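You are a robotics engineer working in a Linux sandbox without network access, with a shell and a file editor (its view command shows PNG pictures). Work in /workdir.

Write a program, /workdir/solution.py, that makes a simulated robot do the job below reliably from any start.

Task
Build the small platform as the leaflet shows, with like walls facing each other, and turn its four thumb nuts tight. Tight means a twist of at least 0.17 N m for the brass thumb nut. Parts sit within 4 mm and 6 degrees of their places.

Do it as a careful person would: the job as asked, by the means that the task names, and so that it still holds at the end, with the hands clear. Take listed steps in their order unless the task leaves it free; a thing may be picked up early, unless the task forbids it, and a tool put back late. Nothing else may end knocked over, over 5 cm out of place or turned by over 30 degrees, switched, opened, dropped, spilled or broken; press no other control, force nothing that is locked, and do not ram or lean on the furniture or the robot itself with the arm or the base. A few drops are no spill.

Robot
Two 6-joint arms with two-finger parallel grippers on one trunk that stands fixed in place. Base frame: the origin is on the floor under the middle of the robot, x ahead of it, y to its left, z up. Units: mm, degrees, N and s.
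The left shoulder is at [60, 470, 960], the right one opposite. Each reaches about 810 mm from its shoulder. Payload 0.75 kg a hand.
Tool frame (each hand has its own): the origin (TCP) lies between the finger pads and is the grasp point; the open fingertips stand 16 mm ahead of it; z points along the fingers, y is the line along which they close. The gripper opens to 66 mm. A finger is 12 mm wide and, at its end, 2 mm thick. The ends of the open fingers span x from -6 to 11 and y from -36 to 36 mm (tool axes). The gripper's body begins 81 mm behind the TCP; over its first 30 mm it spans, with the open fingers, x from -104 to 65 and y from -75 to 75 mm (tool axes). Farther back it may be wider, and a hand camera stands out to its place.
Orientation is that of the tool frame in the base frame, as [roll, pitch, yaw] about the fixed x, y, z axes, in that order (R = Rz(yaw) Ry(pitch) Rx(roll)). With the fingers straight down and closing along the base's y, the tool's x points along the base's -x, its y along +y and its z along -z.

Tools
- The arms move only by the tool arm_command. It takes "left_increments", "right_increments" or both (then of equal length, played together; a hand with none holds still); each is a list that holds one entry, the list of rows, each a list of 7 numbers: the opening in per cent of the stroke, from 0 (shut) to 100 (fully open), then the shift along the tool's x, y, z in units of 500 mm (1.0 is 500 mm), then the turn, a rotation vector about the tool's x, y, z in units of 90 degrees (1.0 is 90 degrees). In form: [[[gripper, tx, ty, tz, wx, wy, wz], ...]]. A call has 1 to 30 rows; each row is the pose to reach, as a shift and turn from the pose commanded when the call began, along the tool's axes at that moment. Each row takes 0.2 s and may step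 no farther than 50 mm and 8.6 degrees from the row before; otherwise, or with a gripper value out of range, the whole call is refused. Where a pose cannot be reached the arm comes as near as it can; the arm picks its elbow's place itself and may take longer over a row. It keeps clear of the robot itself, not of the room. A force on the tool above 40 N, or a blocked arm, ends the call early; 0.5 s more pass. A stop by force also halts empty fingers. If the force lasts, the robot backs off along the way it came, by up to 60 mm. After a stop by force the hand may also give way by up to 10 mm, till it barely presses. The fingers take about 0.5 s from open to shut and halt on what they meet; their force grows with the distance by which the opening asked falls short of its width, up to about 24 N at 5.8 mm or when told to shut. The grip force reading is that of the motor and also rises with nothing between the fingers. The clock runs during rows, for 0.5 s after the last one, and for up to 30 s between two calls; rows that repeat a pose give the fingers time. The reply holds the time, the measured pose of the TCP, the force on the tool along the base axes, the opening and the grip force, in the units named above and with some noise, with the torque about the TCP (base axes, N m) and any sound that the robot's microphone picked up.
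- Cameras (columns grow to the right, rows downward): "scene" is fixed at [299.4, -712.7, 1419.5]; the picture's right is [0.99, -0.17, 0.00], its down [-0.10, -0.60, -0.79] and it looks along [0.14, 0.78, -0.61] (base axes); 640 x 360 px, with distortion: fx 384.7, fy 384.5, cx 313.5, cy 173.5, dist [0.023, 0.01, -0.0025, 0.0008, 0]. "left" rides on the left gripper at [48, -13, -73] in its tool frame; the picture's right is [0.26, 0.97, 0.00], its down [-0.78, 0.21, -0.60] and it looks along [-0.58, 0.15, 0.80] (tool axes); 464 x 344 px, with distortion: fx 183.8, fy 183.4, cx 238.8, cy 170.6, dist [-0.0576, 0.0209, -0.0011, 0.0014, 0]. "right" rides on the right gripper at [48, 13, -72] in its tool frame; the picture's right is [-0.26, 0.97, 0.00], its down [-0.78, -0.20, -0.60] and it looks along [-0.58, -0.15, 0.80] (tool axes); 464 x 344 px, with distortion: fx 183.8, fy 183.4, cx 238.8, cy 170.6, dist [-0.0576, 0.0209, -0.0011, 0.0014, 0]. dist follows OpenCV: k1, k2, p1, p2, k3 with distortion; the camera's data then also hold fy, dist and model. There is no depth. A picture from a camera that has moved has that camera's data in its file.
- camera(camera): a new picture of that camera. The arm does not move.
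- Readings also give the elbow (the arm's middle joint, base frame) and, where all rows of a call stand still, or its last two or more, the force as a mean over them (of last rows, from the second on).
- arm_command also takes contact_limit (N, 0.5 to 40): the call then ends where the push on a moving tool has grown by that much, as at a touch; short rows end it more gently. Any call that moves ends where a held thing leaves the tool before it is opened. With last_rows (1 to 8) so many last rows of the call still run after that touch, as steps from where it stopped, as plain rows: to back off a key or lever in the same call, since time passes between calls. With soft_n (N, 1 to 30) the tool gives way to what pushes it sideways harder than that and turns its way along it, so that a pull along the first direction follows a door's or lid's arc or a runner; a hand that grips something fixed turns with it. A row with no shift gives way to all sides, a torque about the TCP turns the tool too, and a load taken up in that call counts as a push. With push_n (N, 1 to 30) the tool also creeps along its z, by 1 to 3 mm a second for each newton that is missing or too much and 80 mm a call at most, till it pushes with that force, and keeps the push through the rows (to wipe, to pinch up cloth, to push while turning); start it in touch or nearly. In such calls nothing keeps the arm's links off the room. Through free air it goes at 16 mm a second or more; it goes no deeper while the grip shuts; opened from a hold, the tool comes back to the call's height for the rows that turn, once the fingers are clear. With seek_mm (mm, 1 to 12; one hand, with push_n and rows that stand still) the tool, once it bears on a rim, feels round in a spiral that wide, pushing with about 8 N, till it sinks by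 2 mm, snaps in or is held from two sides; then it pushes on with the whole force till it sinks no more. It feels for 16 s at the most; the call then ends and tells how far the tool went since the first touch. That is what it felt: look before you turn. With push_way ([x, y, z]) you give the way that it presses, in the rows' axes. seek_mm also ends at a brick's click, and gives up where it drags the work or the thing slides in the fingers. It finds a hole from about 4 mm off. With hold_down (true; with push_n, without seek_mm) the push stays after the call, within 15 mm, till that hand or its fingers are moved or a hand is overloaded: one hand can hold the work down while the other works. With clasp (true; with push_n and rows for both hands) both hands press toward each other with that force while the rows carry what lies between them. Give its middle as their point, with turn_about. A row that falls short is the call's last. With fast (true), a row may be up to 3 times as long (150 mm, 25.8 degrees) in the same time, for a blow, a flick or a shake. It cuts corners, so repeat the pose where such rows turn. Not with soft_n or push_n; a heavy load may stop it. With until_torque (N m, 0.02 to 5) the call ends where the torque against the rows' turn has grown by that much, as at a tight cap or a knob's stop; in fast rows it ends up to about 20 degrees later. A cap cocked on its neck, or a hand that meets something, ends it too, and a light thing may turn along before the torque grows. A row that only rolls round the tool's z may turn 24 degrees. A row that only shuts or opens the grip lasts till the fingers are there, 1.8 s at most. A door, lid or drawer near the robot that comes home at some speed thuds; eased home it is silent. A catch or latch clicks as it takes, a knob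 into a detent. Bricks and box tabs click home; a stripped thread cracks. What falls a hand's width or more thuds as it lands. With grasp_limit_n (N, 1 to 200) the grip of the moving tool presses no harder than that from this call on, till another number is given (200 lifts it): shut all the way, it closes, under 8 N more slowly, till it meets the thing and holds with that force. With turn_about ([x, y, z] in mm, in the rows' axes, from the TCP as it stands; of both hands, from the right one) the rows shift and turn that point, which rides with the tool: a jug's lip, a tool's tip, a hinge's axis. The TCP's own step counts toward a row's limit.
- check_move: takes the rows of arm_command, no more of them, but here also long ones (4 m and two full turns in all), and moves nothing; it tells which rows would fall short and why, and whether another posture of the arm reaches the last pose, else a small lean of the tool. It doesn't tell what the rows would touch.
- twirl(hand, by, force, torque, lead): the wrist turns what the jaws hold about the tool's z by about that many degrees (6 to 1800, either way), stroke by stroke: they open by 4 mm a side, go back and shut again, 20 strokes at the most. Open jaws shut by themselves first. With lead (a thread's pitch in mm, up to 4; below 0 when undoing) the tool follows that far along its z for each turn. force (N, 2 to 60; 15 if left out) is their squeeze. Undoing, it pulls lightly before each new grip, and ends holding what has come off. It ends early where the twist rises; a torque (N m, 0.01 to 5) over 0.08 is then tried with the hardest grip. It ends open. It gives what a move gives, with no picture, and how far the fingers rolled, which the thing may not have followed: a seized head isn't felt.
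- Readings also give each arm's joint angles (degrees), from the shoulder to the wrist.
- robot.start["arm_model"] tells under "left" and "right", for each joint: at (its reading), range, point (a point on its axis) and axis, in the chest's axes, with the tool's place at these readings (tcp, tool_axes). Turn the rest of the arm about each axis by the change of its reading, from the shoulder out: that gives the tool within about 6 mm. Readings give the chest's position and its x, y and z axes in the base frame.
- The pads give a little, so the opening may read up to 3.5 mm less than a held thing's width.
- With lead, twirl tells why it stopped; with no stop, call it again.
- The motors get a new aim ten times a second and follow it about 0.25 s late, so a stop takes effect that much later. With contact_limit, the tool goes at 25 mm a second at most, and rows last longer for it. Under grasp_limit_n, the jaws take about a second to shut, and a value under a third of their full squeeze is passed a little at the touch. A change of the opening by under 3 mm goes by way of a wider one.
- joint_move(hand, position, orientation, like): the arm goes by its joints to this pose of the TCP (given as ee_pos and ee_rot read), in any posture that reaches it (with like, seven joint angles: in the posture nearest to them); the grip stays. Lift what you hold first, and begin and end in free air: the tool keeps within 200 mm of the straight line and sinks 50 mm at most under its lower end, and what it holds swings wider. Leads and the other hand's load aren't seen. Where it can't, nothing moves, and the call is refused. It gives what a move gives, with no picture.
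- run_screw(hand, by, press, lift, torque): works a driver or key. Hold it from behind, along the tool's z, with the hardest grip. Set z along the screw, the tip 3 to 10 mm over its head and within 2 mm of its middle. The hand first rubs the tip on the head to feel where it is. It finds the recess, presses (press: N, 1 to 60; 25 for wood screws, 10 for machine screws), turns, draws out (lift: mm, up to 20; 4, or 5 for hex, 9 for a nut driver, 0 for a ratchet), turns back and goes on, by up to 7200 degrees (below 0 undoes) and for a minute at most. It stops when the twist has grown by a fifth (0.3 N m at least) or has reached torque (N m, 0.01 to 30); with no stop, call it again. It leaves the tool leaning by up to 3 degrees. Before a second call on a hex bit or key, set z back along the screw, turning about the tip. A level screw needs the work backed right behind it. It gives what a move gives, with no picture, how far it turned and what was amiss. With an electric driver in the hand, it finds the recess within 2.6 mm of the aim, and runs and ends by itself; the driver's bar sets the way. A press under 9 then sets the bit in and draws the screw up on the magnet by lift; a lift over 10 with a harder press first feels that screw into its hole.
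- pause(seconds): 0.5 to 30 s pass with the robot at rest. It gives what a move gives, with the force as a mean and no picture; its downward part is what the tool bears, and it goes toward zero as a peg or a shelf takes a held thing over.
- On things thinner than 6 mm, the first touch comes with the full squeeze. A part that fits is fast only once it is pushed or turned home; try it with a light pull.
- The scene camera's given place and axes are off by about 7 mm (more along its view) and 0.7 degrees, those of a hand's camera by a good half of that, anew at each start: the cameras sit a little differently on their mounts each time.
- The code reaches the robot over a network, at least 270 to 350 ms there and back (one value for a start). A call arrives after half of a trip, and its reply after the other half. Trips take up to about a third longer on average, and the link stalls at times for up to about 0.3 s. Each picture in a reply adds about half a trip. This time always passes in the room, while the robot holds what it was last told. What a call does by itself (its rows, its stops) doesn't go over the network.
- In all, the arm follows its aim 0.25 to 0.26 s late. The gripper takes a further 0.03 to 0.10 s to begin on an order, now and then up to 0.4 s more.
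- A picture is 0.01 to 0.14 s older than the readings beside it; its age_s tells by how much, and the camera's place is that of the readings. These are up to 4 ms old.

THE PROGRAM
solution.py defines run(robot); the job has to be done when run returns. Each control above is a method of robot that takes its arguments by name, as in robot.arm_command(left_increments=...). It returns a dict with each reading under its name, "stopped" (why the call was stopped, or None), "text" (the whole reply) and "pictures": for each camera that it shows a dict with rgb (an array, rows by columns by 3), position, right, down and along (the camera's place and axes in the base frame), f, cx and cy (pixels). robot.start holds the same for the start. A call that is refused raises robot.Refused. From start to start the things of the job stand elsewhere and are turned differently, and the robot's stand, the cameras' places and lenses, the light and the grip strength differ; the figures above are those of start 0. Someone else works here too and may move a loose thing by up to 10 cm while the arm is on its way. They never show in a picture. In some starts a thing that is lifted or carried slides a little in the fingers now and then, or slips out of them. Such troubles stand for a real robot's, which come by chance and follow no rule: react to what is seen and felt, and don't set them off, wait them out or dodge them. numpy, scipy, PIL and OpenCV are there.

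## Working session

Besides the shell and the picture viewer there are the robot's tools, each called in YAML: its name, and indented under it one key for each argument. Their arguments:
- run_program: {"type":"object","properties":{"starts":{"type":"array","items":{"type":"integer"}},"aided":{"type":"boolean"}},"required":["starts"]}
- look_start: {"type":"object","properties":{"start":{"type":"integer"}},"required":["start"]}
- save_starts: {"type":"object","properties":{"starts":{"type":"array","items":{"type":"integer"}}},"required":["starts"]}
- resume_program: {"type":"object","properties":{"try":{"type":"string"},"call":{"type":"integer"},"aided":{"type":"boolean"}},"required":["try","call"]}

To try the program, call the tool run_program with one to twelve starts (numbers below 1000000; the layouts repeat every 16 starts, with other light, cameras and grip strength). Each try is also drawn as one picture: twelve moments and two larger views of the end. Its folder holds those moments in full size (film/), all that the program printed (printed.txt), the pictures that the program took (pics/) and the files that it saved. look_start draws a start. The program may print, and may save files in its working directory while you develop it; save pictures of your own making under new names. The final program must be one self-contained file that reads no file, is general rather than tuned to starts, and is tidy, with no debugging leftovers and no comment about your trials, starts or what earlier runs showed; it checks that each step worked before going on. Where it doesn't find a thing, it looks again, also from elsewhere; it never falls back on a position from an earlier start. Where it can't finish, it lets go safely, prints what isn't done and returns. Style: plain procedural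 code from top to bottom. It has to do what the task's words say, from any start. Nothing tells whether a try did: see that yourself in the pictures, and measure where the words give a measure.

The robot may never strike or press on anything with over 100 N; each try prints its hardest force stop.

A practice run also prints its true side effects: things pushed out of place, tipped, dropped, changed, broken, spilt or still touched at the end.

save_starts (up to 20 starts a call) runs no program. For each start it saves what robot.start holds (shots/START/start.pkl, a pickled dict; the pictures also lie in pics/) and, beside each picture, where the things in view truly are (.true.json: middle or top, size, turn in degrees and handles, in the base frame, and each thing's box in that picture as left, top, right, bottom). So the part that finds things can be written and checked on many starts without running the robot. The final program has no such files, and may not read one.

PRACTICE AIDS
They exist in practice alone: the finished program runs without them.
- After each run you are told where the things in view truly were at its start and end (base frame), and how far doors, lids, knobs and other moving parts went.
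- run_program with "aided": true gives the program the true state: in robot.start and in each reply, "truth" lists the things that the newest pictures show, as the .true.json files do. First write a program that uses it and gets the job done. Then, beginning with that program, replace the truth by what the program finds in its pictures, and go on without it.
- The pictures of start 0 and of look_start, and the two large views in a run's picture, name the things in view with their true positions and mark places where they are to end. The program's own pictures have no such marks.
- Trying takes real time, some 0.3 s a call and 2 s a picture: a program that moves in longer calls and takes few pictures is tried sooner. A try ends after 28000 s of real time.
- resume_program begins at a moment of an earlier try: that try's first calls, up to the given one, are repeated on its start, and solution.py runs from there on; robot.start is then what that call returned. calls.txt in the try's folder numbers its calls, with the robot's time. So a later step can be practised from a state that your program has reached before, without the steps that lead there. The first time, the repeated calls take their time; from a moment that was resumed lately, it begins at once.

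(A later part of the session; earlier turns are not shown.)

```bash
cd /workdir; cat src/p6*.py src/p7*.py
```

```text
# ---------------------------------------------------------------- ways to grip

# The height at which a part is gripped, the point of the pads that takes it there, its width, and the opening
# with which the fingers go round it. They close along the part's y.
GRIPS = {"post": (76, (3, 0, 6), 25, 48), "panel": (73, (3, 0, 6), 5, 22), "plate": (3, (3, 0, 8), 28, 44),
         "nut": (8, (3, 0, 12), 24, 44)}
# How far a part sinks from where it first meets the assembly to its seat.
ENTRY = {"post": ROD_TOP - POCKET_FLOOR, "panel": POST_TOP - BASE_TOP, "plate": ROD_TOP - POST_TOP,
         "nut": ROD_TOP - THREAD_TOP}
TURNS_ALIKE = {"post": 4, "panel": 2, "plate": 2, "nut": 12}
SEATS = {"post": [pose(np.eye(3), corner * ROD_AT + Z * POCKET_FLOOR) for corner in CORNERS],
         "panel": [flat(0, 0, k * 90 * DEG, BASE_TOP) @ flat(0, ROD_AT, 0, 0) for k in (0, 2, 1, 3)],
         "plate": [flat(0, 0, k * 90 * DEG, POST_TOP) for k in (1, 0)],
         "nut": [pose(np.eye(3), corner * ROD_AT + Z * THREAD_TOP) for corner in CORNERS]}
IMPOSSIBLE = 100.0


def new_grasp(kind, tilt, offset=0, higher=0, twist=0):
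    """The tool's pose on a part: tilted about the closing line, off the part's middle, or askew on it."""
    height, pad = GRIPS[kind][:2]
    R = pointing(twist * DEG, tilt * DEG)
    return {"T": pose(R, Z * (height + higher) - X * offset - R @ pad),
            "cost": (tilt / 25) ** 2 + (tilt < 0) + (offset / 30) ** 2 + abs(twist),
            "seats": not twist and abs(tilt) <= 40}


# A panel is taken off its middle, so that the camera sees its end, but no farther than the posts allow.
GRASPS = {"post": [new_grasp("post", tilt) for tilt in range(-50, 41, 10)]
          + [new_grasp("post", tilt, 0, 10, twist) for tilt in (50, 60, 70) for twist in (-14, -7, 0, 7, 14)],
          "panel": [new_grasp("panel", *way) for way in ((0, 28), (10, 16), (20, 24), (30, 22, 3), (40, 18, 8))],
          "plate": [new_grasp("plate", tilt) for tilt in range(0, 41, 10)],
          "nut": [new_grasp("nut", tilt) for tilt in (-45, -25, 0, 12, 24, 36, 45, 55, 65)]}


def alike(kind, T):
    """All poses in which a part fills the same room as in T."""
    over = pose(turn(Y, np.pi), Z * SIZE[kind][2])
    return [T @ flip @ flat(0, 0, 2 * np.pi * k / TURNS_ALIKE[kind], 0)
            for flip in (np.eye(4), over) for k in range(TURNS_ALIKE[kind])]


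def ways(world, arm, part, T, numbers, lift):
    """For each of these grasps by which the arm can lift the part from T: a cost, and the pose alike to use."""
    kind, others, best = part["kind"], all_but(world, part, *of_kind(world, "rest")), {}
    poses, (shut, opened) = alike(kind, T), GRIPS[kind][2:]
    for number in numbers:
        grasp, options = GRASPS[kind][number], []
        for same in poses:
            tool = same @ grasp["T"]
            if tool[2, 2] > -0.3 or abs(tool[2, 1]) > 0.4:
                continue
            span = max(stretch(arm, tool), stretch(arm, shifted(tool, Z * lift)))
            if span < WRIST_REACH and reachable(arm, tool) and reachable(arm, raised(arm, tool, 170)):
                q = joints_for(arm, tool) / DEG
                options.append((grasp["cost"] + (q[5] / 140) ** 4 + (q[3] / 60) ** 2 + 2 * ramp(span, 560, 600), same))
        for cost, same in sorted(options, key=lambda option: option[0]):
            if cost < best.get(number, [np.inf])[0]:
                room = min(hand_room(world, arm, raised(arm, same @ grasp["T"], up), gap, others)
                           for up, gap in ((2, shut), (2, opened), (30, opened), (60, opened), (100, opened)))
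                cost += 3 * ramp(room, 12, 2)
                if room > 1 and cost < best.get(number, [np.inf])[0]:
                    best[number] = cost, same
    return best


def ways_to_pick(world, arm, part):
    return ways(world, arm, part, part["T"], range(len(GRASPS[part["kind"]])), 35)


def ways_to_seat(world, arm, part, seat):
    numbers = [number for number, grasp in enumerate(GRASPS[part["kind"]]) if grasp["seats"]]
    return ways(world, arm, part, world["base"]["T"] @ seat, numbers, ENTRY[part["kind"]] + 8)


# ---------------------------------------------------------------- picking and putting down

def miss(arm, T):
    """How far the tool, or the foot of what it holds, is from where T would have it."""
    point = arm["grip"][:3, 3] if arm["held"] else Z * 8
    return apply(tool_at(arm), point) - apply(T, point)


def nudge_to(arm, T, within):
    """Repeats short moves till the hand is close to T."""
    for _ in range(5):
        if np.linalg.norm(miss(arm, T) * [1, 1, 0.7]) < within:
            break
        lower(arm, T)
        log("  nudge", miss(arm, T))
    if np.linalg.norm(miss(arm, T)) > 6:
        raise Trouble(f"something is in the {arm['name']} hand's way")


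def has_hold(arm):
    return bool(arm["held"]) and arm["gap"] > 0.8 * GRIPS[arm["held"]["kind"]][2] - 2.5


def pinch_point(arm):
    """The point of the held part's middle plane at which the pads hold it."""
    return apply(inverse(arm["grip"]), GRIPS[arm["held"]["kind"]][1]) * [1, 0, 1]


def fit_grip(arm, shot, part, others, grip, widths):
    """Fits the held part's pose near this grip, once squared to the pads; returns the support and the grip found."""
    point, tool = pinch_point(arm), tool_at(arm)
    grip = twisted(grip, np.r_[-apply(grip, point) * Y, np.cross(grip[:3, 1], Y) * np.sign(grip[1, 1])], point)

    def place(twist):
        part["T"] = tool @ twisted(grip, twist, point)

    spread = np.array([2, 0.4, 2, 0.7 * DEG, 3 * DEG, 0.7 * DEG])
    return share(fit([(shot, part)], place, spread, widths, others)), inverse(tool) @ part["T"]


def check_grip(world, arm, shot):
    """Measures how the part sits in the fingers, seeking wider and wider if it has slid or turned there."""
    kind, tool, others = arm["held"]["kind"], tool_at(arm), seated(world, "post")
    if not has_hold(arm):
        raise Trouble(f"the {kind} is not in the fingers")
    part = dict(arm["held"], edges=HELD_EDGES[kind])
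    if len(seen_edges(shot, part, others)[0]) < 0.6 * len(seen_edges(shot, part, [])[0]):
        return
    support, grip = fit_grip(arm, shot, part, others, arm["grip"], (3, 2, 1.2, 0.8))
    trace = [round(support, 2)]
    for enough, shifts, angles in ((0.88, [0], (-5, 0, 5)), (0.72, (-4, 0, 4), range(-36, 37, 8))):
        if support < enough:
            slips = [np.r_[x, 0, z, 0, angle * DEG, 0] for x in shifts for z in range(-4, 21, 4) for angle in angles]
            rough = [fit_grip(arm, shot, part, others, twisted(arm["grip"], slip, pinch_point(arm)), (4, 2.5, 1.2))
                     for slip in slips]
            other = max((fit_grip(arm, shot, part, others, near, (2, 1.2, 0.8))
                         for _, near in sorted(rough, key=lambda result: -result[0])[:4]), key=lambda result: result[0])
            trace.append(round(other[0], 2))
            if other[0] > support + 0.04:
                support, grip = other
    log("  grip", *trace, P(inverse(arm["grip"]) @ grip), "gap", arm["gap"], true_place(dict(part, T=tool @ grip)))
    arm["grip"], arm["held"]["T"] = grip, tool @ grip
    snap(shot, [dict(part, T=tool @ grip)], others)
    if support < 0.4:
        raise Trouble(f"the {kind} is not in the fingers as it should be")


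def pick(world, arm, part, T, number):
    """Grips a part, which stands as in T, and lifts it a little."""
    kind, grasp = part["kind"], GRASPS[part["kind"]][number]["T"]
    part["T"], arm["opening"] = T, GRIPS[kind][3]
    travel(world, arm, raised(arm, T @ grasp, 70))
    relax(arm)
    shot = take_shot(arm)
    support = confirm(world, [shot], part, 9)
    log("pick", kind, arm["name"], round(lean_of(grasp) / DEG), P(T), round(support, 2), P(inverse(T) @ part["T"]), true_place(part))
    snap(shot, [part], world["things"])
    if support < FAIR_FIT:
        part["T"] = T
        raise Trouble(f"the {kind} is not where it was")
    part["home"] = part["T"]
    goal = part["T"] @ grasp
    move(arm, raised(arm, goal, 45))
    lower(arm, shifted(goal, Z * 2))
    nudge_to(arm, goal, 1.5)
    open_to(arm, 0)
    arm["held"], arm["grip"] = part, inverse(tool_at(arm)) @ part["T"]
    log("  shut", arm["gap"], miss(arm, goal))
    move(arm, raised(arm, goal, 35), 6)
    check_grip(world, arm, take_shot(arm))


def holding(arm, T, height=0.0):
    """The tool pose that holds the part as in T, or that much higher."""
    return shifted(T @ inverse(arm["grip"]), Z * height)


def height_over(arm, T):
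    """How far the highest corner of the held part's foot is above where it would be in T."""
    foot = CORNERS * arm["held"]["size"]
    return np.max((apply(arm["held"]["T"], foot) - apply(T, foot))[:, 2])


def ease_to(arm, T, height, radius, turns):
    circle_to(arm, holding(arm, T, height), arm["grip"][:3, 3], radius, turns)


def push_home(world, arm, T):
    """Lowers the part until it rests as in T, easing it on where it catches."""
    catches = 0
    while catches < 4:
        height = height_over(arm, T)
        goal = max(height - 30, 6) if height > 12 else -3
        lower(arm, holding(arm, T, goal))
        log("  down", round(goal), miss(arm, holding(arm, T)), arm["force"])
        if height_over(arm, T) > goal + 5:
            catches += 1
            check_grip(world, arm, take_shot(arm))
            ease_to(arm, T, height_over(arm, T) - 6, 2.5, 3)
            log("  ease", miss(arm, holding(arm, T)), arm["force"])
        if goal < 0:
            check_grip(world, arm, take_shot(arm))
            if height_over(arm, T) < 2.5 + catches:
                return
            catches += 0.5
    raise Trouble(f"the {arm['held']['kind']} does not go all the way down")


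def let_go(arm):
    kind, arm["held"] = arm["held"]["kind"], None
    open_to(arm, GRIPS[kind][3] - 4)
    move(arm, raised(arm, tool_at(arm), 70), 10)


def put_down(world, arm, T):
    part = arm["held"]
    travel(world, arm, raised(arm, holding(arm, T), 35))
    check_grip(world, arm, take_shot(arm))
    nudge_to(arm, holding(arm, T, 27), 2)
    push_home(world, arm, T)
    let_go(arm)
    part["T"] = shifted(T, (part["T"] - T)[:3, 3] * [1, 1, 0])
    shot = take_shot(arm)
    support = confirm(world, [shot], part, 10)
    log("put", P(T), "stands", round(support, 2), P(inverse(T) @ part["T"]))
    snap(shot, [part], world["things"])
    if support < FAIR_FIT:
        raise Trouble(f"the {part['kind']} does not stand where it was put")

# ---------------------------------------------------------------- watching the assembly

def solid(world):
    return all_but(world, *of_kind(world, "rod"))


def seated(world, *kinds):
    return [thing for thing in world["things"] if thing["seat"] is not None and thing["kind"] in kinds]


def assembly(world):
    """The base with all that is seated on it, as one thing."""
    edges = [moved_edges(part["edges"], part["seat"]) for part in seated(world, *SEATS)]
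    return new_thing("base", world["base"]["T"], edges=np.vstack([EDGES["base"]] + edges))


def nearest_free_arm(world, point):
    return min(world["arms"], key=lambda arm: np.linalg.norm(point - arm["shoulder"]) + 1000 * bool(arm["held"]))


def locate_base(world, arm):
    """Measures where the assembly stands, seeking wider if it is not where it was; returns the pictures."""
    shots = []
    for views, reach, yaw_range in ((CLOSE_VIEWS[1:4], 9, 5), ([], 36, 20), (CLOSE_VIEWS[::5], 130, 45)):
        shots += look_at(world, arm, world["base"]["T"][:3, 3] + Z * 60, views)
        whole = assembly(world)
        pin_down(shots, whole, reach, yaw_range * DEG, solid(world))
        before = world["base"]["T"]
        put_base(world, whole["T"])
        support = refine(shots, whole, [2, 2, 0, 0, 0, DEG], (1.5, 1.0, 0.7), solid(world))
        log("locate", arm["name"], len(shots), round(support, 2), P(whole["T"]), "moved", P(inverse(before) @ whole["T"]), true_place(whole))
        if support > 0.55:
            put_base(world, whole["T"])
            return shots
        for shot in shots: snap(shot, [whole], solid(world))
        put_base(world, before)
    raise Trouble("the base is not to be seen")


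def sight_base(world, shot):
    """Corrects the base's pose from a close picture, as far as that shows it."""
    whole = assembly(world)
    count = len(seen_edges(shot, whole, solid(world))[0])
    support = refine([shot], whole, [1, 1, 0, 0, 0, 0.4 * DEG], (2, 1.2, 0.8), solid(world))
    log("  base", count, round(support, 2), P(inverse(world["base"]["T"]) @ whole["T"]))
    snap(shot, [whole], solid(world))
    if count > 60 and support < 0.35:
        raise Trouble("the base is not where it was")
    if count > 60 and support > 0.5:
        put_base(world, whole["T"])


def inspect(world, arm, parts):
    """Looks whether these parts sit in their seats; one that does not counts as loose again."""
    shots = locate_base(world, arm)
    for part in parts:
        seat, others = part["T"], [other for other in solid(world) if other is not part]
        search(shots, part, [Z * 0], lattice((0, 0, 11), 1) + Z * 10, others)
        support = refine(shots, part, [1, 1, 1, 0, 0, 0], (1.5, 1.0, 0.7), others)
        off = (part["T"] - seat)[:3, 3]
        log("inspect", part["kind"], round(support, 2), off, true_place(part))
        if support < 0.45 or np.linalg.norm(off) > 3:
            for shot in shots: snap(shot, [part], others)
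            part["seat"] = None
            raise Trouble(f"a {part['kind']} does not sit in its place")
        part["T"] = seat


# ---------------------------------------------------------------- seating a part

def hover(world, arm, seat):
    """Holds the part over its seat, and measures grip and base there; returns the part's pose where it will first
    meet the assembly."""
    entry = ENTRY[arm["held"]["kind"]]
    for _ in range(3):
        mouth = shifted(world["base"]["T"] @ seat, Z * entry)
        goal = holding(arm, mouth)
        travel(world, arm, raised(arm, goal, 28))
        relax(arm)
        shot = take_shot(arm)
        check_grip(world, arm, shot)
        sight_base(world, shot)
        if np.linalg.norm(apply(holding(arm, mouth) - goal, -Z * 100)) < 8:
            break
    return shifted(world["base"]["T"] @ seat, Z * entry)


def enter(world, arm, mouth, radius=2.2, turns=8):
    """Lowers the part onto rod or slots, circling; tells whether it has sunk in."""
    if not reachable(arm, holding(arm, mouth, 4)):
        raise Trouble(f"the {arm['held']['kind']} cannot be brought over its place")
    move(arm, raised(arm, holding(arm, mouth), 24), 6)
    lower(arm, holding(arm, mouth, 5))
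    nudge_to(arm, holding(arm, mouth, 4), 1.3)
    log("  over", miss(arm, holding(arm, mouth)), arm["force"])
    ease_to(arm, mouth, -4.5, radius, turns)
    log("  touch", miss(arm, holding(arm, mouth)), arm["force"])
    check_grip(world, arm, take_shot(arm))
    log("  first", round(height_over(arm, mouth), 1))
    if height_over(arm, mouth) > -1:
        return False
    lower(arm, holding(arm, mouth, max(-10, 1 - ENTRY[arm["held"]["kind"]])))
    check_grip(world, arm, take_shot(arm))
    log("  second", round(height_over(arm, mouth), 1), arm["force"])
    return height_over(arm, mouth) < -3.5


def seat_part(world, arm, seat):
    """Seats the part in the hand. If it does not go, it is tried a little aside, and the other hand looks where the
    base is."""
    part = arm["held"]
    for tries_left in (2, 1, 0):
        try:
            probes = [Z * 0] * 2 + [turn(Z, (120 * k + 40 * tries_left) * DEG) @ X * 1.8 for k in range(3)]
            if not any(enter(world, arm, shifted(hover(world, arm, seat), probe)) for probe in probes):
                raise Trouble(f"the {part['kind']} does not go in")
            push_home(world, arm, world["base"]["T"] @ seat)
            break
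        except Trouble as trouble:
            log("TROUBLE in seat", trouble)
            if not (tries_left and has_hold(arm)):
                raise
            locate_base(world, nearest_free_arm(world, part["T"][:3, 3]))
    part["seat"] = seat
    let_go(arm)
    put_base(world, world["base"]["T"])
    inspect(world, arm, [part])
```

```bash
cd /workdir; cat src/p8*.py src/p9*.py; cat dev/dbg.py; cat dev/build.sh dev/resume.sh dev/lg.sh
```

```text
# ---------------------------------------------------------------- which part goes where, by which arm

TRACK_MARGIN = 22.0


def free_seats(world, kind, seats=None):
    taken = [part["seat"][:2, 3] for part in seated(world, kind)]
    return [seat for seat in seats or SEATS[kind] if all(np.linalg.norm(seat[:2, 3] - place) > 5 for place in taken)]


def distance_in_plan(points, thing):
    """How far points are from a thing, seen from above."""
    away = (points - middle_of(thing)) * [1, 1, 0] @ thing["T"][:3, :3]
    return np.linalg.norm(np.maximum(abs(away) - np.array(thing["size"]) * [1, 1, 0.5], 0), axis=-1)


def in_the_way(part, track):
    return any(distance_in_plan(apply(part["T"], box_corners(part)), ghost).min() < TRACK_MARGIN for ghost in track)


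def match(world, parts, seats, track=()):
    """Pairs parts with seats, easiest first. Each pair names the arms that serve its seat and, if one of them
    can also pick the part up, how."""
    if not (parts and seats):
        return []
    ends = [[ways_to_seat(world, arm, parts[0], seat) for arm in world["arms"]] for seat in seats]
    table = []
    for part in parts:
        picks = [{} if in_the_way(part, track) else ways_to_pick(world, arm, part) for arm in world["arms"]]
        table.append([])
        for seat_ends in ends:
            users = [arm for arm, end in zip(world["arms"], seat_ends) if end]
            remoteness = min([np.linalg.norm(middle_of(part) - arm["shoulder"]) for arm in users] + [2000])
            options = [{"cost": IMPOSSIBLE + (remoteness / 200) ** 2, "arm": None}]
            for arm, start, end in zip(world["arms"], picks, seat_ends):
                options += [{"cost": start[n][0] + 2 * end[n][0], "arm": arm, "from": start[n][1], "grasp": n,
                             "seat": inverse(world["base"]["T"]) @ end[n][1]} for n in start if n in end]
            table[-1].append(dict(min(options, key=lambda option: option["cost"]), part=part, users=users))
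    rows, columns = linear_sum_assignment([[pair["cost"] for pair in row] for row in table])
    return sorted((table[row][column] for row, column in zip(rows, columns)), key=lambda pair: pair["cost"])


def plan_shift(world, part, users, track):
    """A way to set a part down upright where one of the users has it within easy reach; None if there is none."""
    spots = GRID[::5, 35:-35:5].reshape(-1, 3)
    room = np.min([distance_in_plan(spots, thing) for thing in all_but(world, part) + list(track)]
                  + [spots[:, 0] - np.interp(spots[:, 1], GRID[0, :, 1], world["near edge"]),
                     np.interp(spots[:, 1], GRID[0, :, 1], world["far edge"]) - spots[:, 0]], 0)
    moved = np.linalg.norm((spots - middle_of(part))[:, :2], axis=1)
    reach = np.min([np.linalg.norm((spots - arm["shoulder"])[:, :2], axis=1) for arm in users], 0)
    costs = np.maximum(abs(reach - 430) - 110, 0) / 8 + 4 * ramp(room, 85, 40) + moved / 200
    options = []
    for arm in world["arms"]:
        picks = ways_to_pick(world, arm, part)
        span = np.linalg.norm((spots - arm["shoulder"])[:, :2], axis=1)
        limit = max([WRIST_REACH - 10 + HAND * abs(GRASPS[part["kind"]][n]["T"][0, 2]) for n in picks] + [0])
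        usable = np.flatnonzero((room > 40) & (span < limit) & ((moved > 40) | (lean_of(part["T"]) > 1)))
        for k in usable[np.argsort((costs + 5 * ramp(span, 560, 760))[usable])[:12]]:
            spot = flat(*spots[k, :2], heading_to(arm, spots[k]))
            options += [(costs[k] + picks[n][0] + cost, arm, picks[n][1], n, T)
                        for n, (cost, T) in ways(world, arm, part, spot, picks, 25).items()]
    return min(options, key=lambda option: option[0])[1:] if options else None


def shift_one(world, pairs, track=()):
    """Brings the part of one of these pairs nearer to an arm that serves its seat; tells whether it did."""
    for pair in pairs:
        part = pair["part"]
        plan = part.get("shifts", 0) < 4 and plan_shift(world, part, pair["users"] or world["arms"], track)
        if plan:
            arm, start, number, end = plan
            part["shifts"] = part.get("shifts", 0) + 1
            pick(world, arm, part, start, number)
            put_down(world, arm, end)
            return True
    return False


def hindrances(world, track):
    """Pairs whose part lies in the base's track, or could not be seated from where it is once the platform stands
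    at the track's end."""
    here = world["base"]["T"]
    put_base(world, track[-1]["T"])
    pairs = match(world, loose(world, "post"), free_seats(world, "post"), track[1:])
    world["things"].append(new_thing("platform", track[-1]["T"]))
    pairs += match(world, loose(world, "nut"), free_seats(world, "nut"), track[1:])
    world["things"].pop()
    put_base(world, here)
    return [pair for pair in pairs if not pair["arm"]]


# ---------------------------------------------------------------- drawing the base within reach
# Places on the table are complex numbers here.

TRAIL = 76.0  # the base's friction resists turning as if it all acted this far from the middle


def in_plan(points):
    return points[..., 0] + 1j * points[..., 1]


def wrist_places(world, kind, seats):
    """Arm, cost and place of the wrist, relative to the base, for each way to bring a part over one of these seats.
    Panels and plate must be seated with the grasp by which they are picked up."""
    grasps = [(arm, number) for arm in world["arms"] for number in range(len(GRASPS[kind]))]
    if kind in ("panel", "plate"):
        picks = {arm["name"]: [ways_to_pick(world, arm, part) for part in loose(world, kind)] for arm in world["arms"]}
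        grasps = [(arm, n) for arm, n in grasps if all(n in numbers for numbers in picks[arm["name"]])] or grasps
    return [[(arm, GRASPS[kind][n]["cost"], apply(same @ GRASPS[kind][n]["T"], -Z * HAND) + Z * (ENTRY[kind] + 8))
             for same in alike(kind, seat)[:TURNS_ALIKE[kind]] for arm, n in grasps if GRASPS[kind][n]["seats"]]
            for seat in seats]


def demands(world):
    """The wrist places for each thing that is still to be done on the base."""
    wanted = [places for kind in ("post", "panel") for places in wrist_places(world, kind, free_seats(world, kind))]
    if loose(world, "plate"):
        wanted += 2 * [sum(wrist_places(world, "plate", [SEATS["plate"][pair] for pair in white_pairs(world)]), [])]
    rods = free_seats(world, "nut") + [nut["seat"] for nut in seated(world, "nut") if not nut.get("twist")]
    return wanted + [[(arm, 0, seat[:3, 3] + Z * (FINGERTIP + HAND)) for arm in world["arms"]] for seat in rods]


def awkwardness(wanted, centres, yaws):
    """How much the hands would have to tilt and stretch with the base at each of these places."""
    total, turns = 0, np.exp(1j * yaws)
    for places in wanted:
        costs = []
        for arm, cost, wrist in places:
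            away = centres + in_plan(wrist) * turns - in_plan(arm["shoulder"])
            span = np.hypot(abs(away), TABLE + wrist[2] - arm["shoulder"][2])
            costs.append(cost + np.interp(span, [560, 588, WRIST_REACH, 1400], [0, 1, 12, 112]))
        total = total + np.min(costs, 0)
    return total


def white_pairs(world):
    """Which of the two pairs of facing sides may take the white walls."""
    for panel in seated(world, "panel"):
        return [int((abs(panel["seat"][0, 3]) > 30) == (panel["colour"] == "white"))]
    return [0, 1]


def trail(base, corner, legs):
    """Step by step, the rod's places and the base's places and turns while the rod is led along two legs."""
    yaw = np.full(legs.shape[1], yaw_of(base["T"]))
    rod = in_plan(base["T"][:3, 3]) + corner * np.exp(1j * yaw)
    rods, yaws = [rod], [yaw]
    for step in np.repeat(legs / 8, 8, axis=0):
        lever = corner * np.exp(1j * yaws[-1])
        yaws.append(yaws[-1] + (lever.conj() * step).imag / (abs(corner) ** 2 + TRAIL ** 2))
        rods.append(rods[-1] + step)
    return np.array(rods), np.array(rods) - corner * np.exp(1j * np.array(yaws)), np.array(yaws)


def pull_costs(world, wanted, movable, corner, legs):
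    rods, centres, yaws = trail(world["base"], corner, legs)
    pushed = np.sum(np.maximum(-(np.diff(rods, axis=0).conj() * (rods - centres)[1:]).real, 0), 0) / abs(corner)
    doubt = 2 * DEG + 0.08 * np.sum(abs(np.diff(yaws, axis=0)), 0) + pushed * 0.1 * DEG
    costs = np.mean([awkwardness(wanted, rods[-1] - corner * np.exp(1j * yaw), yaw)
                     for yaw in (yaws[-1] - doubt, yaws[-1] + doubt)], 0)
    span = np.min([abs(rods - in_plan(arm["shoulder"])).max(0) for arm in world["arms"]], 0)
    costs += abs(legs).sum(0) / 150 + pushed / 30 + 2 * ramp(span, 580, 680) + 1000 * (span > 700)
    for thing in world["things"]:
        if thing["seat"] is None and thing is not world["base"]:
            outline = np.unique(np.round(in_plan(apply(thing["T"], surface_points(thing, 25)))))
            local = (outline - centres[..., None]) * np.exp(-1j * yaws)[..., None]
            room = np.maximum(abs(local.real), abs(local.imag)).min(2) - SIZE["base"][0]
            if any(thing is other for other in movable):
                costs += 1.5 * (room.min(0) < TRACK_MARGIN)
            else:
                costs += 3 * ramp(room[1:].min(0), 35, 5) + 1000 * (room.min(0) < min(room[0, 0] - 1, 6))
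    corners = centres[..., None] + in_plan(CORNERS * SIZE["base"]) * np.exp(1j * yaws)[..., None]
    overhang = (np.interp(corners.imag, GRID[0, :, 1], world["near edge"]) - corners.real).max((0, 2))
    behind = (corners.real - np.interp(corners.imag, GRID[0, :, 1], world["far edge"])).max(2)
    return costs + np.maximum(overhang + 5, 0) ** 2 / 150 + 1000 * (behind.max(0) > max(behind[0, 0] + 3, -20))


def plan_pull(world):
    """The rod's way and the base's track for the best pull on a rod; no way if none is worth the trouble."""
    base, wanted, chance = world["base"], demands(world), np.random.default_rng(0)
    movable = [part for part in loose(world, "post") + loose(world, "nut")
               if part.get("shifts", 0) < 4 and any(ways_to_pick(world, arm, part) for arm in world["arms"])]
    least = awkwardness(wanted, in_plan(base["T"][:3, 3]), yaw_of(base["T"])) - (5 if seated(world, "post") else 2.5)
    log("awkward", round(least, 1))
    way, track = [], [new_thing("base", base["T"])]
    for corner in in_plan(CORNERS * ROD_AT) if least > 0 else []:
        legs = np.zeros((2, 40))
        for spread in (90, 40, 20, 10, 5):
            scatter = in_plan(chance.normal(size=(2, 1200, 2))) * chance.uniform(0, 1.5 * spread, 1200)
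            legs = np.hstack([legs, np.repeat(legs, 30, axis=1) + scatter])
            costs = pull_costs(world, wanted, movable, corner, legs)
            legs = legs[:, np.argsort(costs)[:40]]
        if costs.min() < least:
            rods, centres, yaws = (values[:, 0] for values in trail(base, corner, legs[:, :1]))
            least, way = costs.min(), [np.array([rod.real, rod.imag, TABLE + ROD_TOP - 5]) for rod in rods[::8]]
            track = [new_thing("base", flat(centre.real, centre.imag, yaw)) for centre, yaw in zip(centres, yaws)]
    if way: log("pull plan", round(least, 1), np.array(way)[:, :2].round().tolist(), P(track[-1]["T"]))
    return way, track


def pull(world, way, goal):
    """Takes a rod by its tip and draws the base along."""
    def span(arm, point):
        return np.linalg.norm(point - arm["shoulder"])

    arm = min(world["arms"], key=lambda each: max(span(each, point) for point in way))
    farthest = max(way, key=lambda point: span(arm, point))
    poses = [shifted(hand_on(arm, farthest, [3, 0, 12]), point - farthest) for point in way]
    rod = apply(inverse(world["base"]["T"]), way[0])
    arm["opening"] = 44
    travel(world, arm, raised(arm, poses[0], 45))
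    sight_base(world, take_shot(arm))
    poses[0] = shifted(poses[0], apply(world["base"]["T"], rod) - way[0])
    move(arm, shifted(poses[0], Z * 3), 6)
    nudge_to(arm, poses[0], 1.5)
    open_to(arm, 0)
    log("pull", arm["name"], round(lean_of(poses[0]) / DEG), "gap", arm["gap"])
    for T in poses[1:]:
        if arm["gap"] < 1:
            raise Trouble("the rod is not between the fingers")
        move(arm, T, 6)
        log("  leg", miss(arm, T), arm["gap"], arm["force"])
    put_base(world, shifted(goal, miss(arm, poses[-1]) * [1, 1, 0]))
    open_to(arm, 44)
    move(arm, raised(arm, tool_at(arm), 45), 10)
    locate_base(world, arm)


# ---------------------------------------------------------------- turning the nuts

TIGHT, WELL_TIGHT = 0.17, 0.23
ROLL_LIMIT = 158 * DEG


def roll_and_feel(arm, angle):
    """Rolls the hand clockwise, seen from above, and returns the torque against it."""
    roll_by(arm, angle)
    return -arm["torque"] @ forward(arm["shoulder"], arm["q"])[:3, 2]


def grip_nut(arm, nut, roll, ahead):
    """Rolls the open hand back and shuts it on the nut, that far ahead of the roll axis; returns the nut's height
    over the plate."""
    roll_by(arm, roll - arm["aim"][5])
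    shot = take_shot(arm)
    search([shot], nut, [Z * 0], lattice((4, 4, 1), 1), [])
    support = refine([shot], nut, [1.5, 1.5, 1.5, 0, 0, 0], (2, 1.2, 0.8), [])
    height = nut["T"][2, 3] - TABLE - PLATE_TOP
    log("  nut", round(support, 2), nut["T"][:3, 3], true_place(nut), round(lean_of(tool_at(arm)) / DEG, 1))
    if support < 0.5:
        snap(shot, [nut], [])
        raise Trouble("the nut is not where it was")
    tips = np.r_[nut["T"][:2, 3], TABLE + PLATE_TOP + np.clip(height + 2, 4.5, 8)]
    nudge_to(arm, hand_on(arm, tips, [ahead, 0, FINGERTIP], roll + arm["offsets"][5]), 1.6)
    open_to(arm, 0)
    if arm["gap"] < 20:
        raise Trouble("the nut is not between the fingers")
    return height


def run_down(arm, nut, drag):
    """Spins the nut down in long strokes, the last ones by steps, until it bears on the plate."""
    for _ in range(16):
        if grip_nut(arm, nut, -ROLL_LIMIT, 1) > 2.6:
            twist = roll_and_feel(arm, ROLL_LIMIT - arm["aim"][5]) - drag
            log("  spin", round(twist, 2), arm["gap"], arm["force"])
        else:
            twist = 0
            while twist < 0.11 and arm["aim"][5] < ROLL_LIMIT - 10 * DEG:
                twist = roll_and_feel(arm, 17 * DEG) - drag
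                log("  step", round(twist, 2), arm["gap"], arm["force"])
        open_to(arm, 36)
        if twist >= 0.11:
            return
    raise Trouble("a nut does not run down")


def tighten(world, nut):
    """Runs a nut down and tightens it in short strokes, in which the fingers stay on it even when they slip."""
    arm = nearest_free_arm(world, nut["T"][:3, 3])
    over = hand_on(arm, middle_of(nut), [1, 0, 12])
    arm["opening"] = 44
    travel(world, arm, raised(arm, over, 45))
    sight_base(world, take_shot(arm))
    drag = np.mean([roll_and_feel(arm, 6 * DEG) for _ in range(8)])
    log("tighten", arm["name"], "drag", drag)
    move(arm, hand_on(arm, middle_of(nut), [1, 0, 13], tool_roll(arm)), 6)
    run_down(arm, nut, drag)
    peaks = []
    while sum(peak > WELL_TIGHT for peak in peaks) < 2 and sum(peak > 0.14 for peak in peaks) < 7 and len(peaks) < 30:
        height = grip_nut(arm, nut, (-20 + 11 * len(peaks) % 30) * DEG, 3)
        twists = [roll_and_feel(arm, 5 * DEG) - drag for _ in range(7)]
        log("  twists", np.array(twists), arm["gap"], arm["force"])
        peaks.append(np.mean(sorted(twists)[-2:]))
        open_to(arm, 36)
    move(arm, raised(arm, tool_at(arm), 50), 10)
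    nut["seat"] = shifted(nut["seat"], Z * (PLATE_TOP - nut["seat"][2, 3]))
    if height > 2.5 or sorted(peaks)[-2] < TIGHT + 0.01:
        raise Trouble("a nut does not come tight")
    nut["twist"] = sorted(peaks)[-2]
    inspect(world, arm, [nut])


def tool_roll(arm):
    return arm["q"][5] + arm["offsets"][5]


# ---------------------------------------------------------------- the job

STEPS = [("post", None), ("panel", "white"), ("panel", "black"), ("plate", None), ("nut", None)]


def open_seats(world, kind, colour):
    """The seats that a step has yet to fill. The plate's windows line up along the white walls, so these go to the
    pair of sides that suits the plate."""
    if kind not in ("panel", "plate"):
        return free_seats(world, kind)
    places, T = wrist_places(world, "plate", SEATS["plate"]), world["base"]["T"]
    white = min(white_pairs(world), key=lambda each: awkwardness([places[each]], in_plan(T[:3, 3]), yaw_of(T)))
    pair = white if colour == "white" else 1 - white
    return free_seats(world, kind, [SEATS["plate"][white]] if kind == "plate" else SEATS["panel"][2 * pair:2 * pair + 2])


def advance(world):
    """Does the next piece of work; tells whether there was any left."""
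    steps = [(kind, colour) for kind, colour in STEPS if open_seats(world, kind, colour)]
    slack = [nut for nut in seated(world, "nut") if not nut.get("twist")]
    if not (steps or slack):
        return False
    way, track = plan_pull(world)
    if shift_one(world, hindrances(world, track), track):
        return True
    if way:
        pull(world, way, track[-1]["T"])
    elif steps:
        kind, colour = steps[0]
        parts = [part for part in loose(world, kind) if part.get("colour") == colour]
        pairs = match(world, parts, open_seats(world, kind, colour))
        log("plan", kind, [round(pair["cost"], 1) for pair in pairs])
        if not (pairs and pairs[0]["arm"]):
            raise Trouble(f"no {kind} is to be had for the next step")
        pick(world, pairs[0]["arm"], pairs[0]["part"], pairs[0]["from"], pairs[0]["grasp"])
        seat_part(world, pairs[0]["arm"], pairs[0]["seat"])
    else:
        tighten(world, slack[0])
    return True


def free_hands(world):
    """Sets back what a hand still holds, forgets what it has lost, and takes both hands clear."""
    for arm in world["arms"]:
        if has_hold(arm):
            put_down(world, arm, arm["held"]["home"])
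        world["things"], arm["held"] = all_but(world, arm["held"]), None
        open_to(arm, max(arm["gap"], 40))
        park(world, arm)


def look_again(world):
    """Checks where everything is, and seeks what is no longer there."""
    shots = locate_base(world, nearest_free_arm(world, world["base"]["T"][:3, 3]))
    for arm in world["arms"]:
        shots += look_over(world, arm, OVERVIEW)
    for part in [part for kind in SEATS for part in loose(world, kind)]:
        support = confirm(world, shots, part, 12)
        log("again", part["kind"], round(support, 2), P(part["T"]))
        if support < FAIR_FIT and part["kind"] != "panel":
            world["things"] = all_but(world, part)
    take_stock(world, shots, [SECOND_OVERVIEW])


def main(robot):
    world = {"arms": [new_arm(robot, name) for name in ("left", "right")], "things": [],
             "far edge": np.full(GRID.shape[1], GRID[-1, 0, 0])}
    for arm in world["arms"]:
        relax(arm)
    survey(world)
    work(robot, world)


def work(robot, world):
    troubled = False
    for _ in range(6):
        try:
            if troubled:
                free_hands(world)
                look_again(world)
            checkpoint(world, "go")
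            while advance(world):
                checkpoint(world, "go")
            break
        except (Trouble, robot.Refused) as trouble:
            log("TROUBLE", trouble)
            print(f"{trouble}; looking again")
            troubled = True
    free_hands(world)
    print("twists", [round(nut.get("twist", 0), 2) for nut in seated(world, "nut")])
# ---- dev hooks
import pickle, time, traceback, sys
np.set_printoptions(precision=2,suppress=True,linewidth=220)
class Spy:
    def __init__(s,robot):
        s.r=robot; s.start=robot.start; s.Refused=robot.Refused; s.n=0; s.t=robot.start.get('t',0); s.last={k:v for k,v in robot.start.items() if k not in('pictures','truth')}
        s.f=open('log.pkl','wb'); s.txt=open('log.txt','w'); s.truth=robot.start.get('truth',[]); s.truths=[s.truth]; s.tag=None
    def __getattr__(s,name):
        def f(**kw):
            r=getattr(s.r,name)(**kw); s.n+=1
            if 't' in r: s.t=r['t']; s.last={k:v for k,v in r.items() if k not in('pictures','truth')}
            if name=='camera' and 'truth' in r: s.truth=r['truth']; s.truths.append(s.truth)
            if r.get('stopped'): log('STOPPED',name,r['stopped'])
            for l in r['text'].split('\n'):
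                if not l.startswith(('left','right','chest','t:','taken','stops so far')): log('TEXT',l)
            rr=dict(r); rr['pictures']={c:{k:v for k,v in p.items() if k!='rgb'} for c,p in r.get('pictures',{}).items()}
            pickle.dump(dict(n=s.n,name=name,kw=kw,r=rr,tag=s.tag),s.f); s.f.flush()
            return r
        return f
SPY=[]
def log(*a):
    if SPY: print('[%d %.0fs]'%(SPY[0].n,SPY[0].t),*a,file=SPY[0].txt,flush=True)
    else: print(*a)
def P(T): return '%s rv%s'%(T[:3,3].round(1),(to_rotvec(T)/DEG).round(1))
def draw(shot,things,others=None,sc=2,gam=.7):
    im=(255*(shot['rgb'][...,::-1]/255.)**gam).astype(np.uint8)
    im=cv2.resize(im,None,fx=sc,fy=sc,interpolation=cv2.INTER_CUBIC)
    for c in cv2.findContours(shot['free'].astype(np.uint8),cv2.RETR_LIST,cv2.CHAIN_APPROX_SIMPLE)[0]: cv2.polylines(im,[(c*sc).astype(np.int32)],True,(255,100,0))
    for t in things:
        if t['edges'] is None: continue
        p,_=seen_edges(shot,t,things if others is None else others)
        for u in project(shot,apply(t['T'],p)): cv2.circle(im,tuple(int(x) for x in((u+.5)*sc-.5)*16),12 if sc>1.2 else 6,(0,255,0),-1,16,4)
    return im
def run(robot):
    SPY.append(Spy(robot)); t0=time.process_time()
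    try: main(SPY[0])
    except Exception:
        log(traceback.format_exc()); print('CRASH',traceback.format_exc().strip().split('\n')[-1])
    log('END cpu %.0f'%(time.process_time()-t0))
def checkpoint(world,name):
    w=dict(world); w['arms']=[{k:v for k,v in a.items() if k!='robot'} for a in world['arms']]
    w['things']=world['things']; pickle.dump(w,open('ck_%04d_%s.pkl'%(SPY[0].n,name),'wb')); log('CHECKPOINT',name)
def restore(robot,blob):
    w=pickle.loads(blob)
    for a in w['arms']: a['robot']=robot; a.setdefault('tilt',np.eye(3))
    for t in w['things']: t['edges']=EDGES.get(t['kind']); t['size']=SIZE.get(t['kind'])
    return w
def new_world_dev(robot):
    world={'arms':[new_arm(robot,n) for n in('left','right')],'things':[],'far edge':np.full(GRID.shape[1],900.)}
    for a in world['arms']: relax(a)
    return world
def snap(shot,things,others):
    if SPY:
        snap.k=getattr(snap,'k',0)+1
        cv2.imwrite('snap_%04d_%03d.jpg'%(SPY[0].n,snap.k),draw(shot,things,[o for o in others if not(len(things)==1 and o is things[0])]))
def truth_of(robot,name):
    robot.camera(camera='scene'); return [(t['centre'],t['yaw'],t['tilt']) for t in robot.truth if name in t['name']]
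def resumed(robot):
    w=restore(robot,BLOB); return w
def true_place(thing):
    if not SPY: return ''
    key={'post':'post','panel':'wall','plate':'top plate','nut':'nut','base':'platform base'}[thing['kind']]
    c=[t for t in SPY[0].truth if key in t['name']]
    if not c: return 'T?'
    m=middle_of(thing); t=min(c,key=lambda t:np.linalg.norm(m-t['centre'])); d=m-t['centre']
    return 'T(%.1f %.1f %.1f y%d t%d)'%(d[0],d[1],d[2] if key!='platform base' else 0,t['yaw'],t['tilt'])
#!/bin/sh
# build.sh [dev files...]
cd /workdir && cat src/p[0-9]*.py "$@" > solution.py && python3 -c "import ast;ast.parse(open('solution.py').read())" && wc -l solution.py
#!/bin/sh
# resume.sh checkpoint files...
cd /workdir && ck=$1 && shift && python3 -c "
import zlib,base64,sys
print('import zlib,base64\nBLOB=zlib.decompress(base64.b64decode(%r))'%base64.b64encode(zlib.compress(open('$ck','rb').read())))" > dev/blob.py && dev/build.sh dev/dbg.py dev/blob.py "$@"
#!/bin/sh
# lg.sh run from to
awk -v a=$2 -v b=$3 '{n=substr($1,2)+0} n>=a && n<=b' /workdir/runs/$1/log.txt | grep -v -E "CHECKPOINT|nudge|awkward${4:+|$4}" | sed 's/np.float64//g; s/  */ /g; s/\[ /[/g; s/ \]/]/g; s/ [0-9]*s\]/]/' | cut -c1-170
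```

```bash
cd /workdir; cat dev/f3.py; echo ----; cat dev/lib.py; echo ----; dev/lg.sh 024_start0 690 735
```

```text
# in-hand fit: tracking along logged holds, and recovery from made-up slides
exec(open('/workdir/dev/lib.py').read())
kind=sys.argv[1]; L=[]
log=lambda *a:L.append(a)
rng=np.random.default_rng(0); E=[]; bad=[]; S=[]; ims=[]; sup=[]
for st in (0,1,2,3,4,5,9,13):
    run='024_start%d'%st; M=to_mine(run)
    for ns in holds(run,kind)[:5]:
        w=world_at(run,ns[0]); s=shot_at(run,ns[0],w); arm=s['arm']; T=tool_at(arm)
        pl=[l for n,l in lines(run,r'\] pick') if n<ns[0]][-1]; tilt=int(pl.split()[5])
        g=min(GRASPS[kind],key=lambda g:abs(lean_of(g['T'])/DEG-tilt)+g['cost']*.01)
        part=min(loose(w,kind),key=lambda p:np.linalg.norm(middle_of(p)-T[:3,3])); arm['held'],arm['grip']=part,inverse(g['T'])
        for k,n in enumerate(ns[:9]):
            s=shot_at(run,n,w); T=tool_at(arm); L.clear()
            try: check_grip(w,arm,s)
            except Trouble as e: bad.append((st,n,str(e)[-12:])); break
            if not L: continue
            sup.append(L[0][1]); m=true_middle(s,kind,M,middle_of(part)); e=(middle_of(part)-m)@part['T'][:3,:3]; E.append(e)
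            if abs(e).max()>3.2: bad.append((st,n,e.round(1).tolist(),L[0][1])); ims.append(draw(s,[dict(part,edges=HELD_EDGES[kind])],[],1.3)[:300,150:450])
            if k in(0,1):
                good=arm['grip']; pp=pinch_point(arm)
                tw=np.r_[rng.normal()*2,0,rng.uniform(-20,5),0,rng.normal()*(4 if k else 15)*DEG,0]
                if kind in('nut','plate'): tw[:3]*=.4
                arm['grip']=twisted(good,tw,pp); part['T']=T@arm['grip']
                try: check_grip(w,arm,s)
                except Trouble: pass
                d=np.linalg.norm(apply(arm['grip']-good,CORNERS*part['size']),axis=1).max(); S.append(d)
                if d>3: print('  slide',st,n,(tw/[1,1,1,1,DEG,1])[[0,2,4]],round(d,1),L[0][1],L[-1][1:4])
                arm['grip']=good
print(len(E),'mean',np.mean(E,0),'sd',np.std(E,0),'support',np.percentile(sup,[1,10,50,90])); print(bad); print('slides',len(S),np.percentile(S,[50,90,100]))
if ims: sheet('t',ims[:10],5)
----
import os; os.environ['OPENBLAS_NUM_THREADS']='1'
import glob,pickle,json,sys,time
for f in sorted(glob.glob('/workdir/src/p[0-9]*.py'))+['/workdir/dev/dbg.py']: exec(compile(open(f).read(),f,'exec'))
def calls(run):
    out=[]
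    with open(f'/workdir/runs/{run}/log.pkl','rb') as f:
        while True:
            try: out.append(pickle.load(f))
            except EOFError: break
    pics=sorted((p for p in glob.glob(f'/workdir/runs/{run}/pics/*.png') if '/000_' not in p),key=lambda p:int(os.path.basename(p).split('_')[0]))
    for c,p in zip([c for c in out if c['name']=='camera'],pics): c['file']=p
    return out
class Fake: pass
def load(run):
    cs=calls(run); rb=Fake(); rb.start=cs[0]['r']
    arms={n:new_arm(rb,n) for n in('left','right')}; shots=[]; truth={}
    for c in cs:
        if 't' in c['r']:
            for a in arms.values(): take_readings(a,c['r'])
        if c['name']=='camera':
            cam=c['kw']['camera']
            for t in c['r'].get('truth',[]): truth[t['name'],tuple(t['centre'])]=t
            if cam!='scene':
                s=new_shot(arms[cam],dict(c['r']['pictures'][cam],rgb=cv2.imread(c['file'])[...,::-1].copy())); s['tag']=c['tag']; s['file']=c['file']; shots.append(s)
    return list(arms.values()),shots,list(truth.values())
def sheet(name,ims,cols=4):
    H=max(i.shape[0] for i in ims);W=max(i.shape[1] for i in ims); rows=(len(ims)+cols-1)//cols
    o=np.zeros((rows*H,cols*W,3),np.uint8)
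    for k,i in enumerate(ims): o[k//cols*H:k//cols*H+i.shape[0],k%cols*W:k%cols*W+i.shape[1]]=i if i.ndim==3 else i[...,None]
    cv2.imwrite('/workdir/v/'+name+'.png',o)
def loadcal(st):
    arms,shots,truth=load('010_start%s'%st); cal,B=pickle.load(open(f'/workdir/runs/010_start{st}/cal.pkl','rb'))
    for a,(o,s,m) in zip(arms,cal): a.update(offsets=o,shoulder=s,mount=m)
    for s in shots: place_shot(s); mask_fingers(s)
    return arms,shots,truth,new_thing('base',B)
def show(arms):
    for a in arms:
        n=new_arm(a['robot'],a['name']); print('   ',a['name'],a['offsets']/DEG,a['shoulder']-SHOULDER[a['name']],a['mount'][:3,3]-n['mount'][:3,3],to_rotvec(a['mount']@inverse(n['mount']))/DEG)
def series(run,name):
    """commanded joints, read joints, joint torques per call"""
    side=1 if name=='right' else -1; sh=SHOULDER[name]; C=None; out=[]
    for c in calls(run):
        kw,r=c['kw'],c['r']
        if c['name']=='joint_move' and kw['hand']==name: C=pose(Rotation.from_euler('xyz',kw['orientation'],degrees=True).as_matrix(),kw['position'])
        elif name+'_increments' in kw and C is not None:
            row=np.array(kw[name+'_increments'][0][-1]); C=C@pose(from_rotvec(row[4:]*90*DEG),row[1:4]*500)
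        if 't' not in r or C is None: continue
        q=np.delete(r[name+'_joint angles'],2)*[side,1,1,side,1,side]*DEG; T=forward(sh,q)
        J=np.array([np.r_[(forward(sh,q+e)[:3,3]-T[:3,3])/1000,to_rotvec(forward(sh,q+e)@inverse(T))] for e in np.eye(6)*1e-5])*1e5
        out.append((backward(sh,C)/DEG,q/DEG,J@np.r_[r[name+'_wrist_force'],r[name+'_ft_torque']]))
    return [np.array(v) for v in zip(*out)]
def plot(name,panels,W=1500,H=190):
    ims=[]
    for curves in panels:
        im=np.full((H,W,3),255,np.uint8); lo=min(np.min(c) for c in curves); hi=max(np.max(c) for c in curves)+1e-9
        for c,col in zip(curves,[(255,0,0),(0,0,255),(0,160,0),(0,0,0)]):
            p=np.c_[np.linspace(60,W-5,len(c)),H-8-(np.array(c)-lo)/(hi-lo)*(H-16)]; cv2.polylines(im,[p.astype(np.int32)],False,col,1,16)
        cv2.putText(im,'%.2f'%hi,(2,14),0,.45,(0,0,0)); cv2.putText(im,'%.2f'%lo,(2,H-5),0,.45,(0,0,0)); im[-1]=0; ims.append(im)
    sheet(name,ims,1)
_cache={}
def world_at(run,n):
    cks=sorted(glob.glob(f'/workdir/runs/{run}/ck_*.pkl')); ck=[c for c in cks if int(os.path.basename(c)[3:7])<=n][-1]
    return restore(Fake(),open(ck,'rb').read())
def shot_at(run,n,world):
    if run not in _cache: _cache[run]=calls(run)
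    cs=_cache[run]; c=[c for c in cs if c['n']==n][0]; before=[b for b in cs if b['n']<n and 't' in b['r']][-1]
    cam=c['kw']['camera']; arm=[a for a in world['arms'] if a['name']==cam][0]; take_readings(arm,before['r'])
    s=new_shot(arm,dict(c['r']['pictures'][cam],rgb=cv2.imread(c['file'])[...,::-1].copy())); s['truth']=c['r'].get('truth',[]); s['n']=n
    return s
def lines(run,pat):
    import re
    return [(int(l[1:].split()[0]),l.strip()) for l in open(f'/workdir/runs/{run}/log.txt') if l[0]=='[' and re.search(pat,l)]
def to_mine(run):
    """planar rigid map from the true frame to the run's own frame"""
    w=world_at(run,57) if glob.glob(f'/workdir/runs/{run}/ck_00[0-5]*') else restore(Fake(),open(sorted(glob.glob(f'/workdir/runs/{run}/ck_*'))[0],'rb').read())
    if run not in _cache: _cache[run]=calls(run)
    tr={tuple(t['centre']) for c in _cache[run][:57] for t in c['r'].get('truth',[]) if any(k in t['name'] for k in('post','nut','top plate'))}
    A=np.array(list(tr)); M=np.array([middle_of(t) for t in w['things'] if t['kind'] in('post','nut','plate')])
    B=M[np.argmin(np.linalg.norm(A[:,None]-M,axis=2),1)]; a,b=in_plan(A),in_plan(B); r=np.sum((a-a.mean()).conj()*(b-b.mean())); r/=abs(r); t=b.mean()-r*a.mean()
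    return flat(t.real,t.imag,np.angle(r),0)
KEY={'post':'post','panel':'wall','plate':'top plate','nut':'nut','base':'platform base'}
def holds(run,kind):
    """lists of grip-check call numbers, one list per pick"""
    out=[]; cur=None
    for n,l in lines(run,r'\] pick|  grip'):
        if '] pick' in l: cur=[] if l.split()[3]==kind else None; out+=[cur] if cur is not None else []
        elif cur is not None: cur.append(n)
    return [o for o in out if o]
def true_middle(s,kind,M,near):
    c=apply(M,[t['centre'] for t in s['truth'] if KEY[kind] in t['name']]); return c[np.argmin(np.linalg.norm(c-near,axis=1))]
----
[690] grip 0.72 0.73 [0.7 -0. 0.6] rv[-0. -0.3 0.] gap 22.2 T(-2.8 1.5 0.3 y132 t1)
[693] grip 0.75 0.76 [0.5 -0.1 -0.3] rv[0. -0.3 0.] gap 22.2 T(-3.3 0.7 -0.1 y119 t0)
[693] base 206 0.9 [-1.1 0.1 0.] rv[0. 0. 0.1]
[696] over [0.49 -0.29 5.58] [0.7 1.5 1.]
[698] touch [0.02 0.52 -4.7] [0.9 0.5 0.8]
[699] grip 0.79 0.78 [0.7 0. -0.3] rv[0. -0.6 0.] gap 22.1 T(-2.1 1.5 -0.0 y118 t0)
[699] first -4.9
[701] grip 0.79 0.77 [0.7 -0.1 -0.4] rv[-0. -0.4 -0.] gap 22.1 T(-1.8 1.8 -0.5 y118 t1)
[701] second -5.3 [-3.8 -5.1 -0.4]
[702] down -3 [1.03 0.98 0.26] [-0.2 -2.9 0.7]
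[703] grip 0.79 0.77 [-0.2 0. 0.1] rv[0. 0.1 -0.] gap 22.1 T(-1.7 1.4 -0.7 y118 t1)
[711] locate right 3 0.77 [424.8 130.5 740.] rv[0. 0. 38.6] moved [0.3 -0.3 0.] rv[0. 0. -0.4] T(-3.2 1.5 0.0 y128 t0)
[711] inspect nut 0.73 [0.09 -0.31 -0.82] T(-2.7 1.3 -0.8 y118 t0)
[711] plan nut [(4.8), (8.7)]
[715] pick nut left 12 [388.8 280. 740.] rv[0. 0. -0.3] 0.75 [0.2 -0. 0.] rv[0. 0. 0.] T(-4.0 1.0 0.0 y-166 t0)
[717] STOPPED arm_command stopped in row 10 (left hand): the force on the tool changed by as much as was asked; the commanded pose now lies on the row's line, as far alon
[717] TEXT stopped in row 10 (left hand): the force on the tool changed by as much as was asked; the commanded pose now lies on the row's line, as far along as the tool g
[719] STOPPED arm_command stopped in row 4 (left hand): the force on the tool changed by as much as was asked; the commanded pose now lies on the row's line, as far along
[719] TEXT stopped in row 4 (left hand): the force on the tool changed by as much as was asked; the commanded pose now lies on the row's line, as far along as the tool go
[721] STOPPED arm_command stopped in row 4 (left hand): the force on the tool changed by as much as was asked; the commanded pose now lies on the row's line, as far along
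[721] TEXT stopped in row 4 (left hand): the force on the tool changed by as much as was asked; the commanded pose now lies on the row's line, as far along as the tool go
[723] STOPPED arm_command stopped in row 4 (left hand): the force on the tool changed by as much as was asked; the commanded pose now lies on the row's line, as far along
[723] TEXT stopped in row 4 (left hand): the force on the tool changed by as much as was asked; the commanded pose now lies on the row's line, as far along as the tool go
[725] STOPPED arm_command stopped in row 4 (left hand): the force on the tool changed by as much as was asked; the commanded pose now lies on the row's line, as far along
[725] TEXT stopped in row 4 (left hand): the force on the tool changed by as much as was asked; the commanded pose now lies on the row's line, as far along as the tool go
[727] STOPPED arm_command stopped in row 4 (left hand): the force on the tool changed by as much as was asked; the commanded pose now lies on the row's line, as far along
[727] TEXT stopped in row 4 (left hand): the force on the tool changed by as much as was asked; the commanded pose now lies on the row's line, as far along as the tool go
[728] TROUBLE something is in the left hand's way
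```

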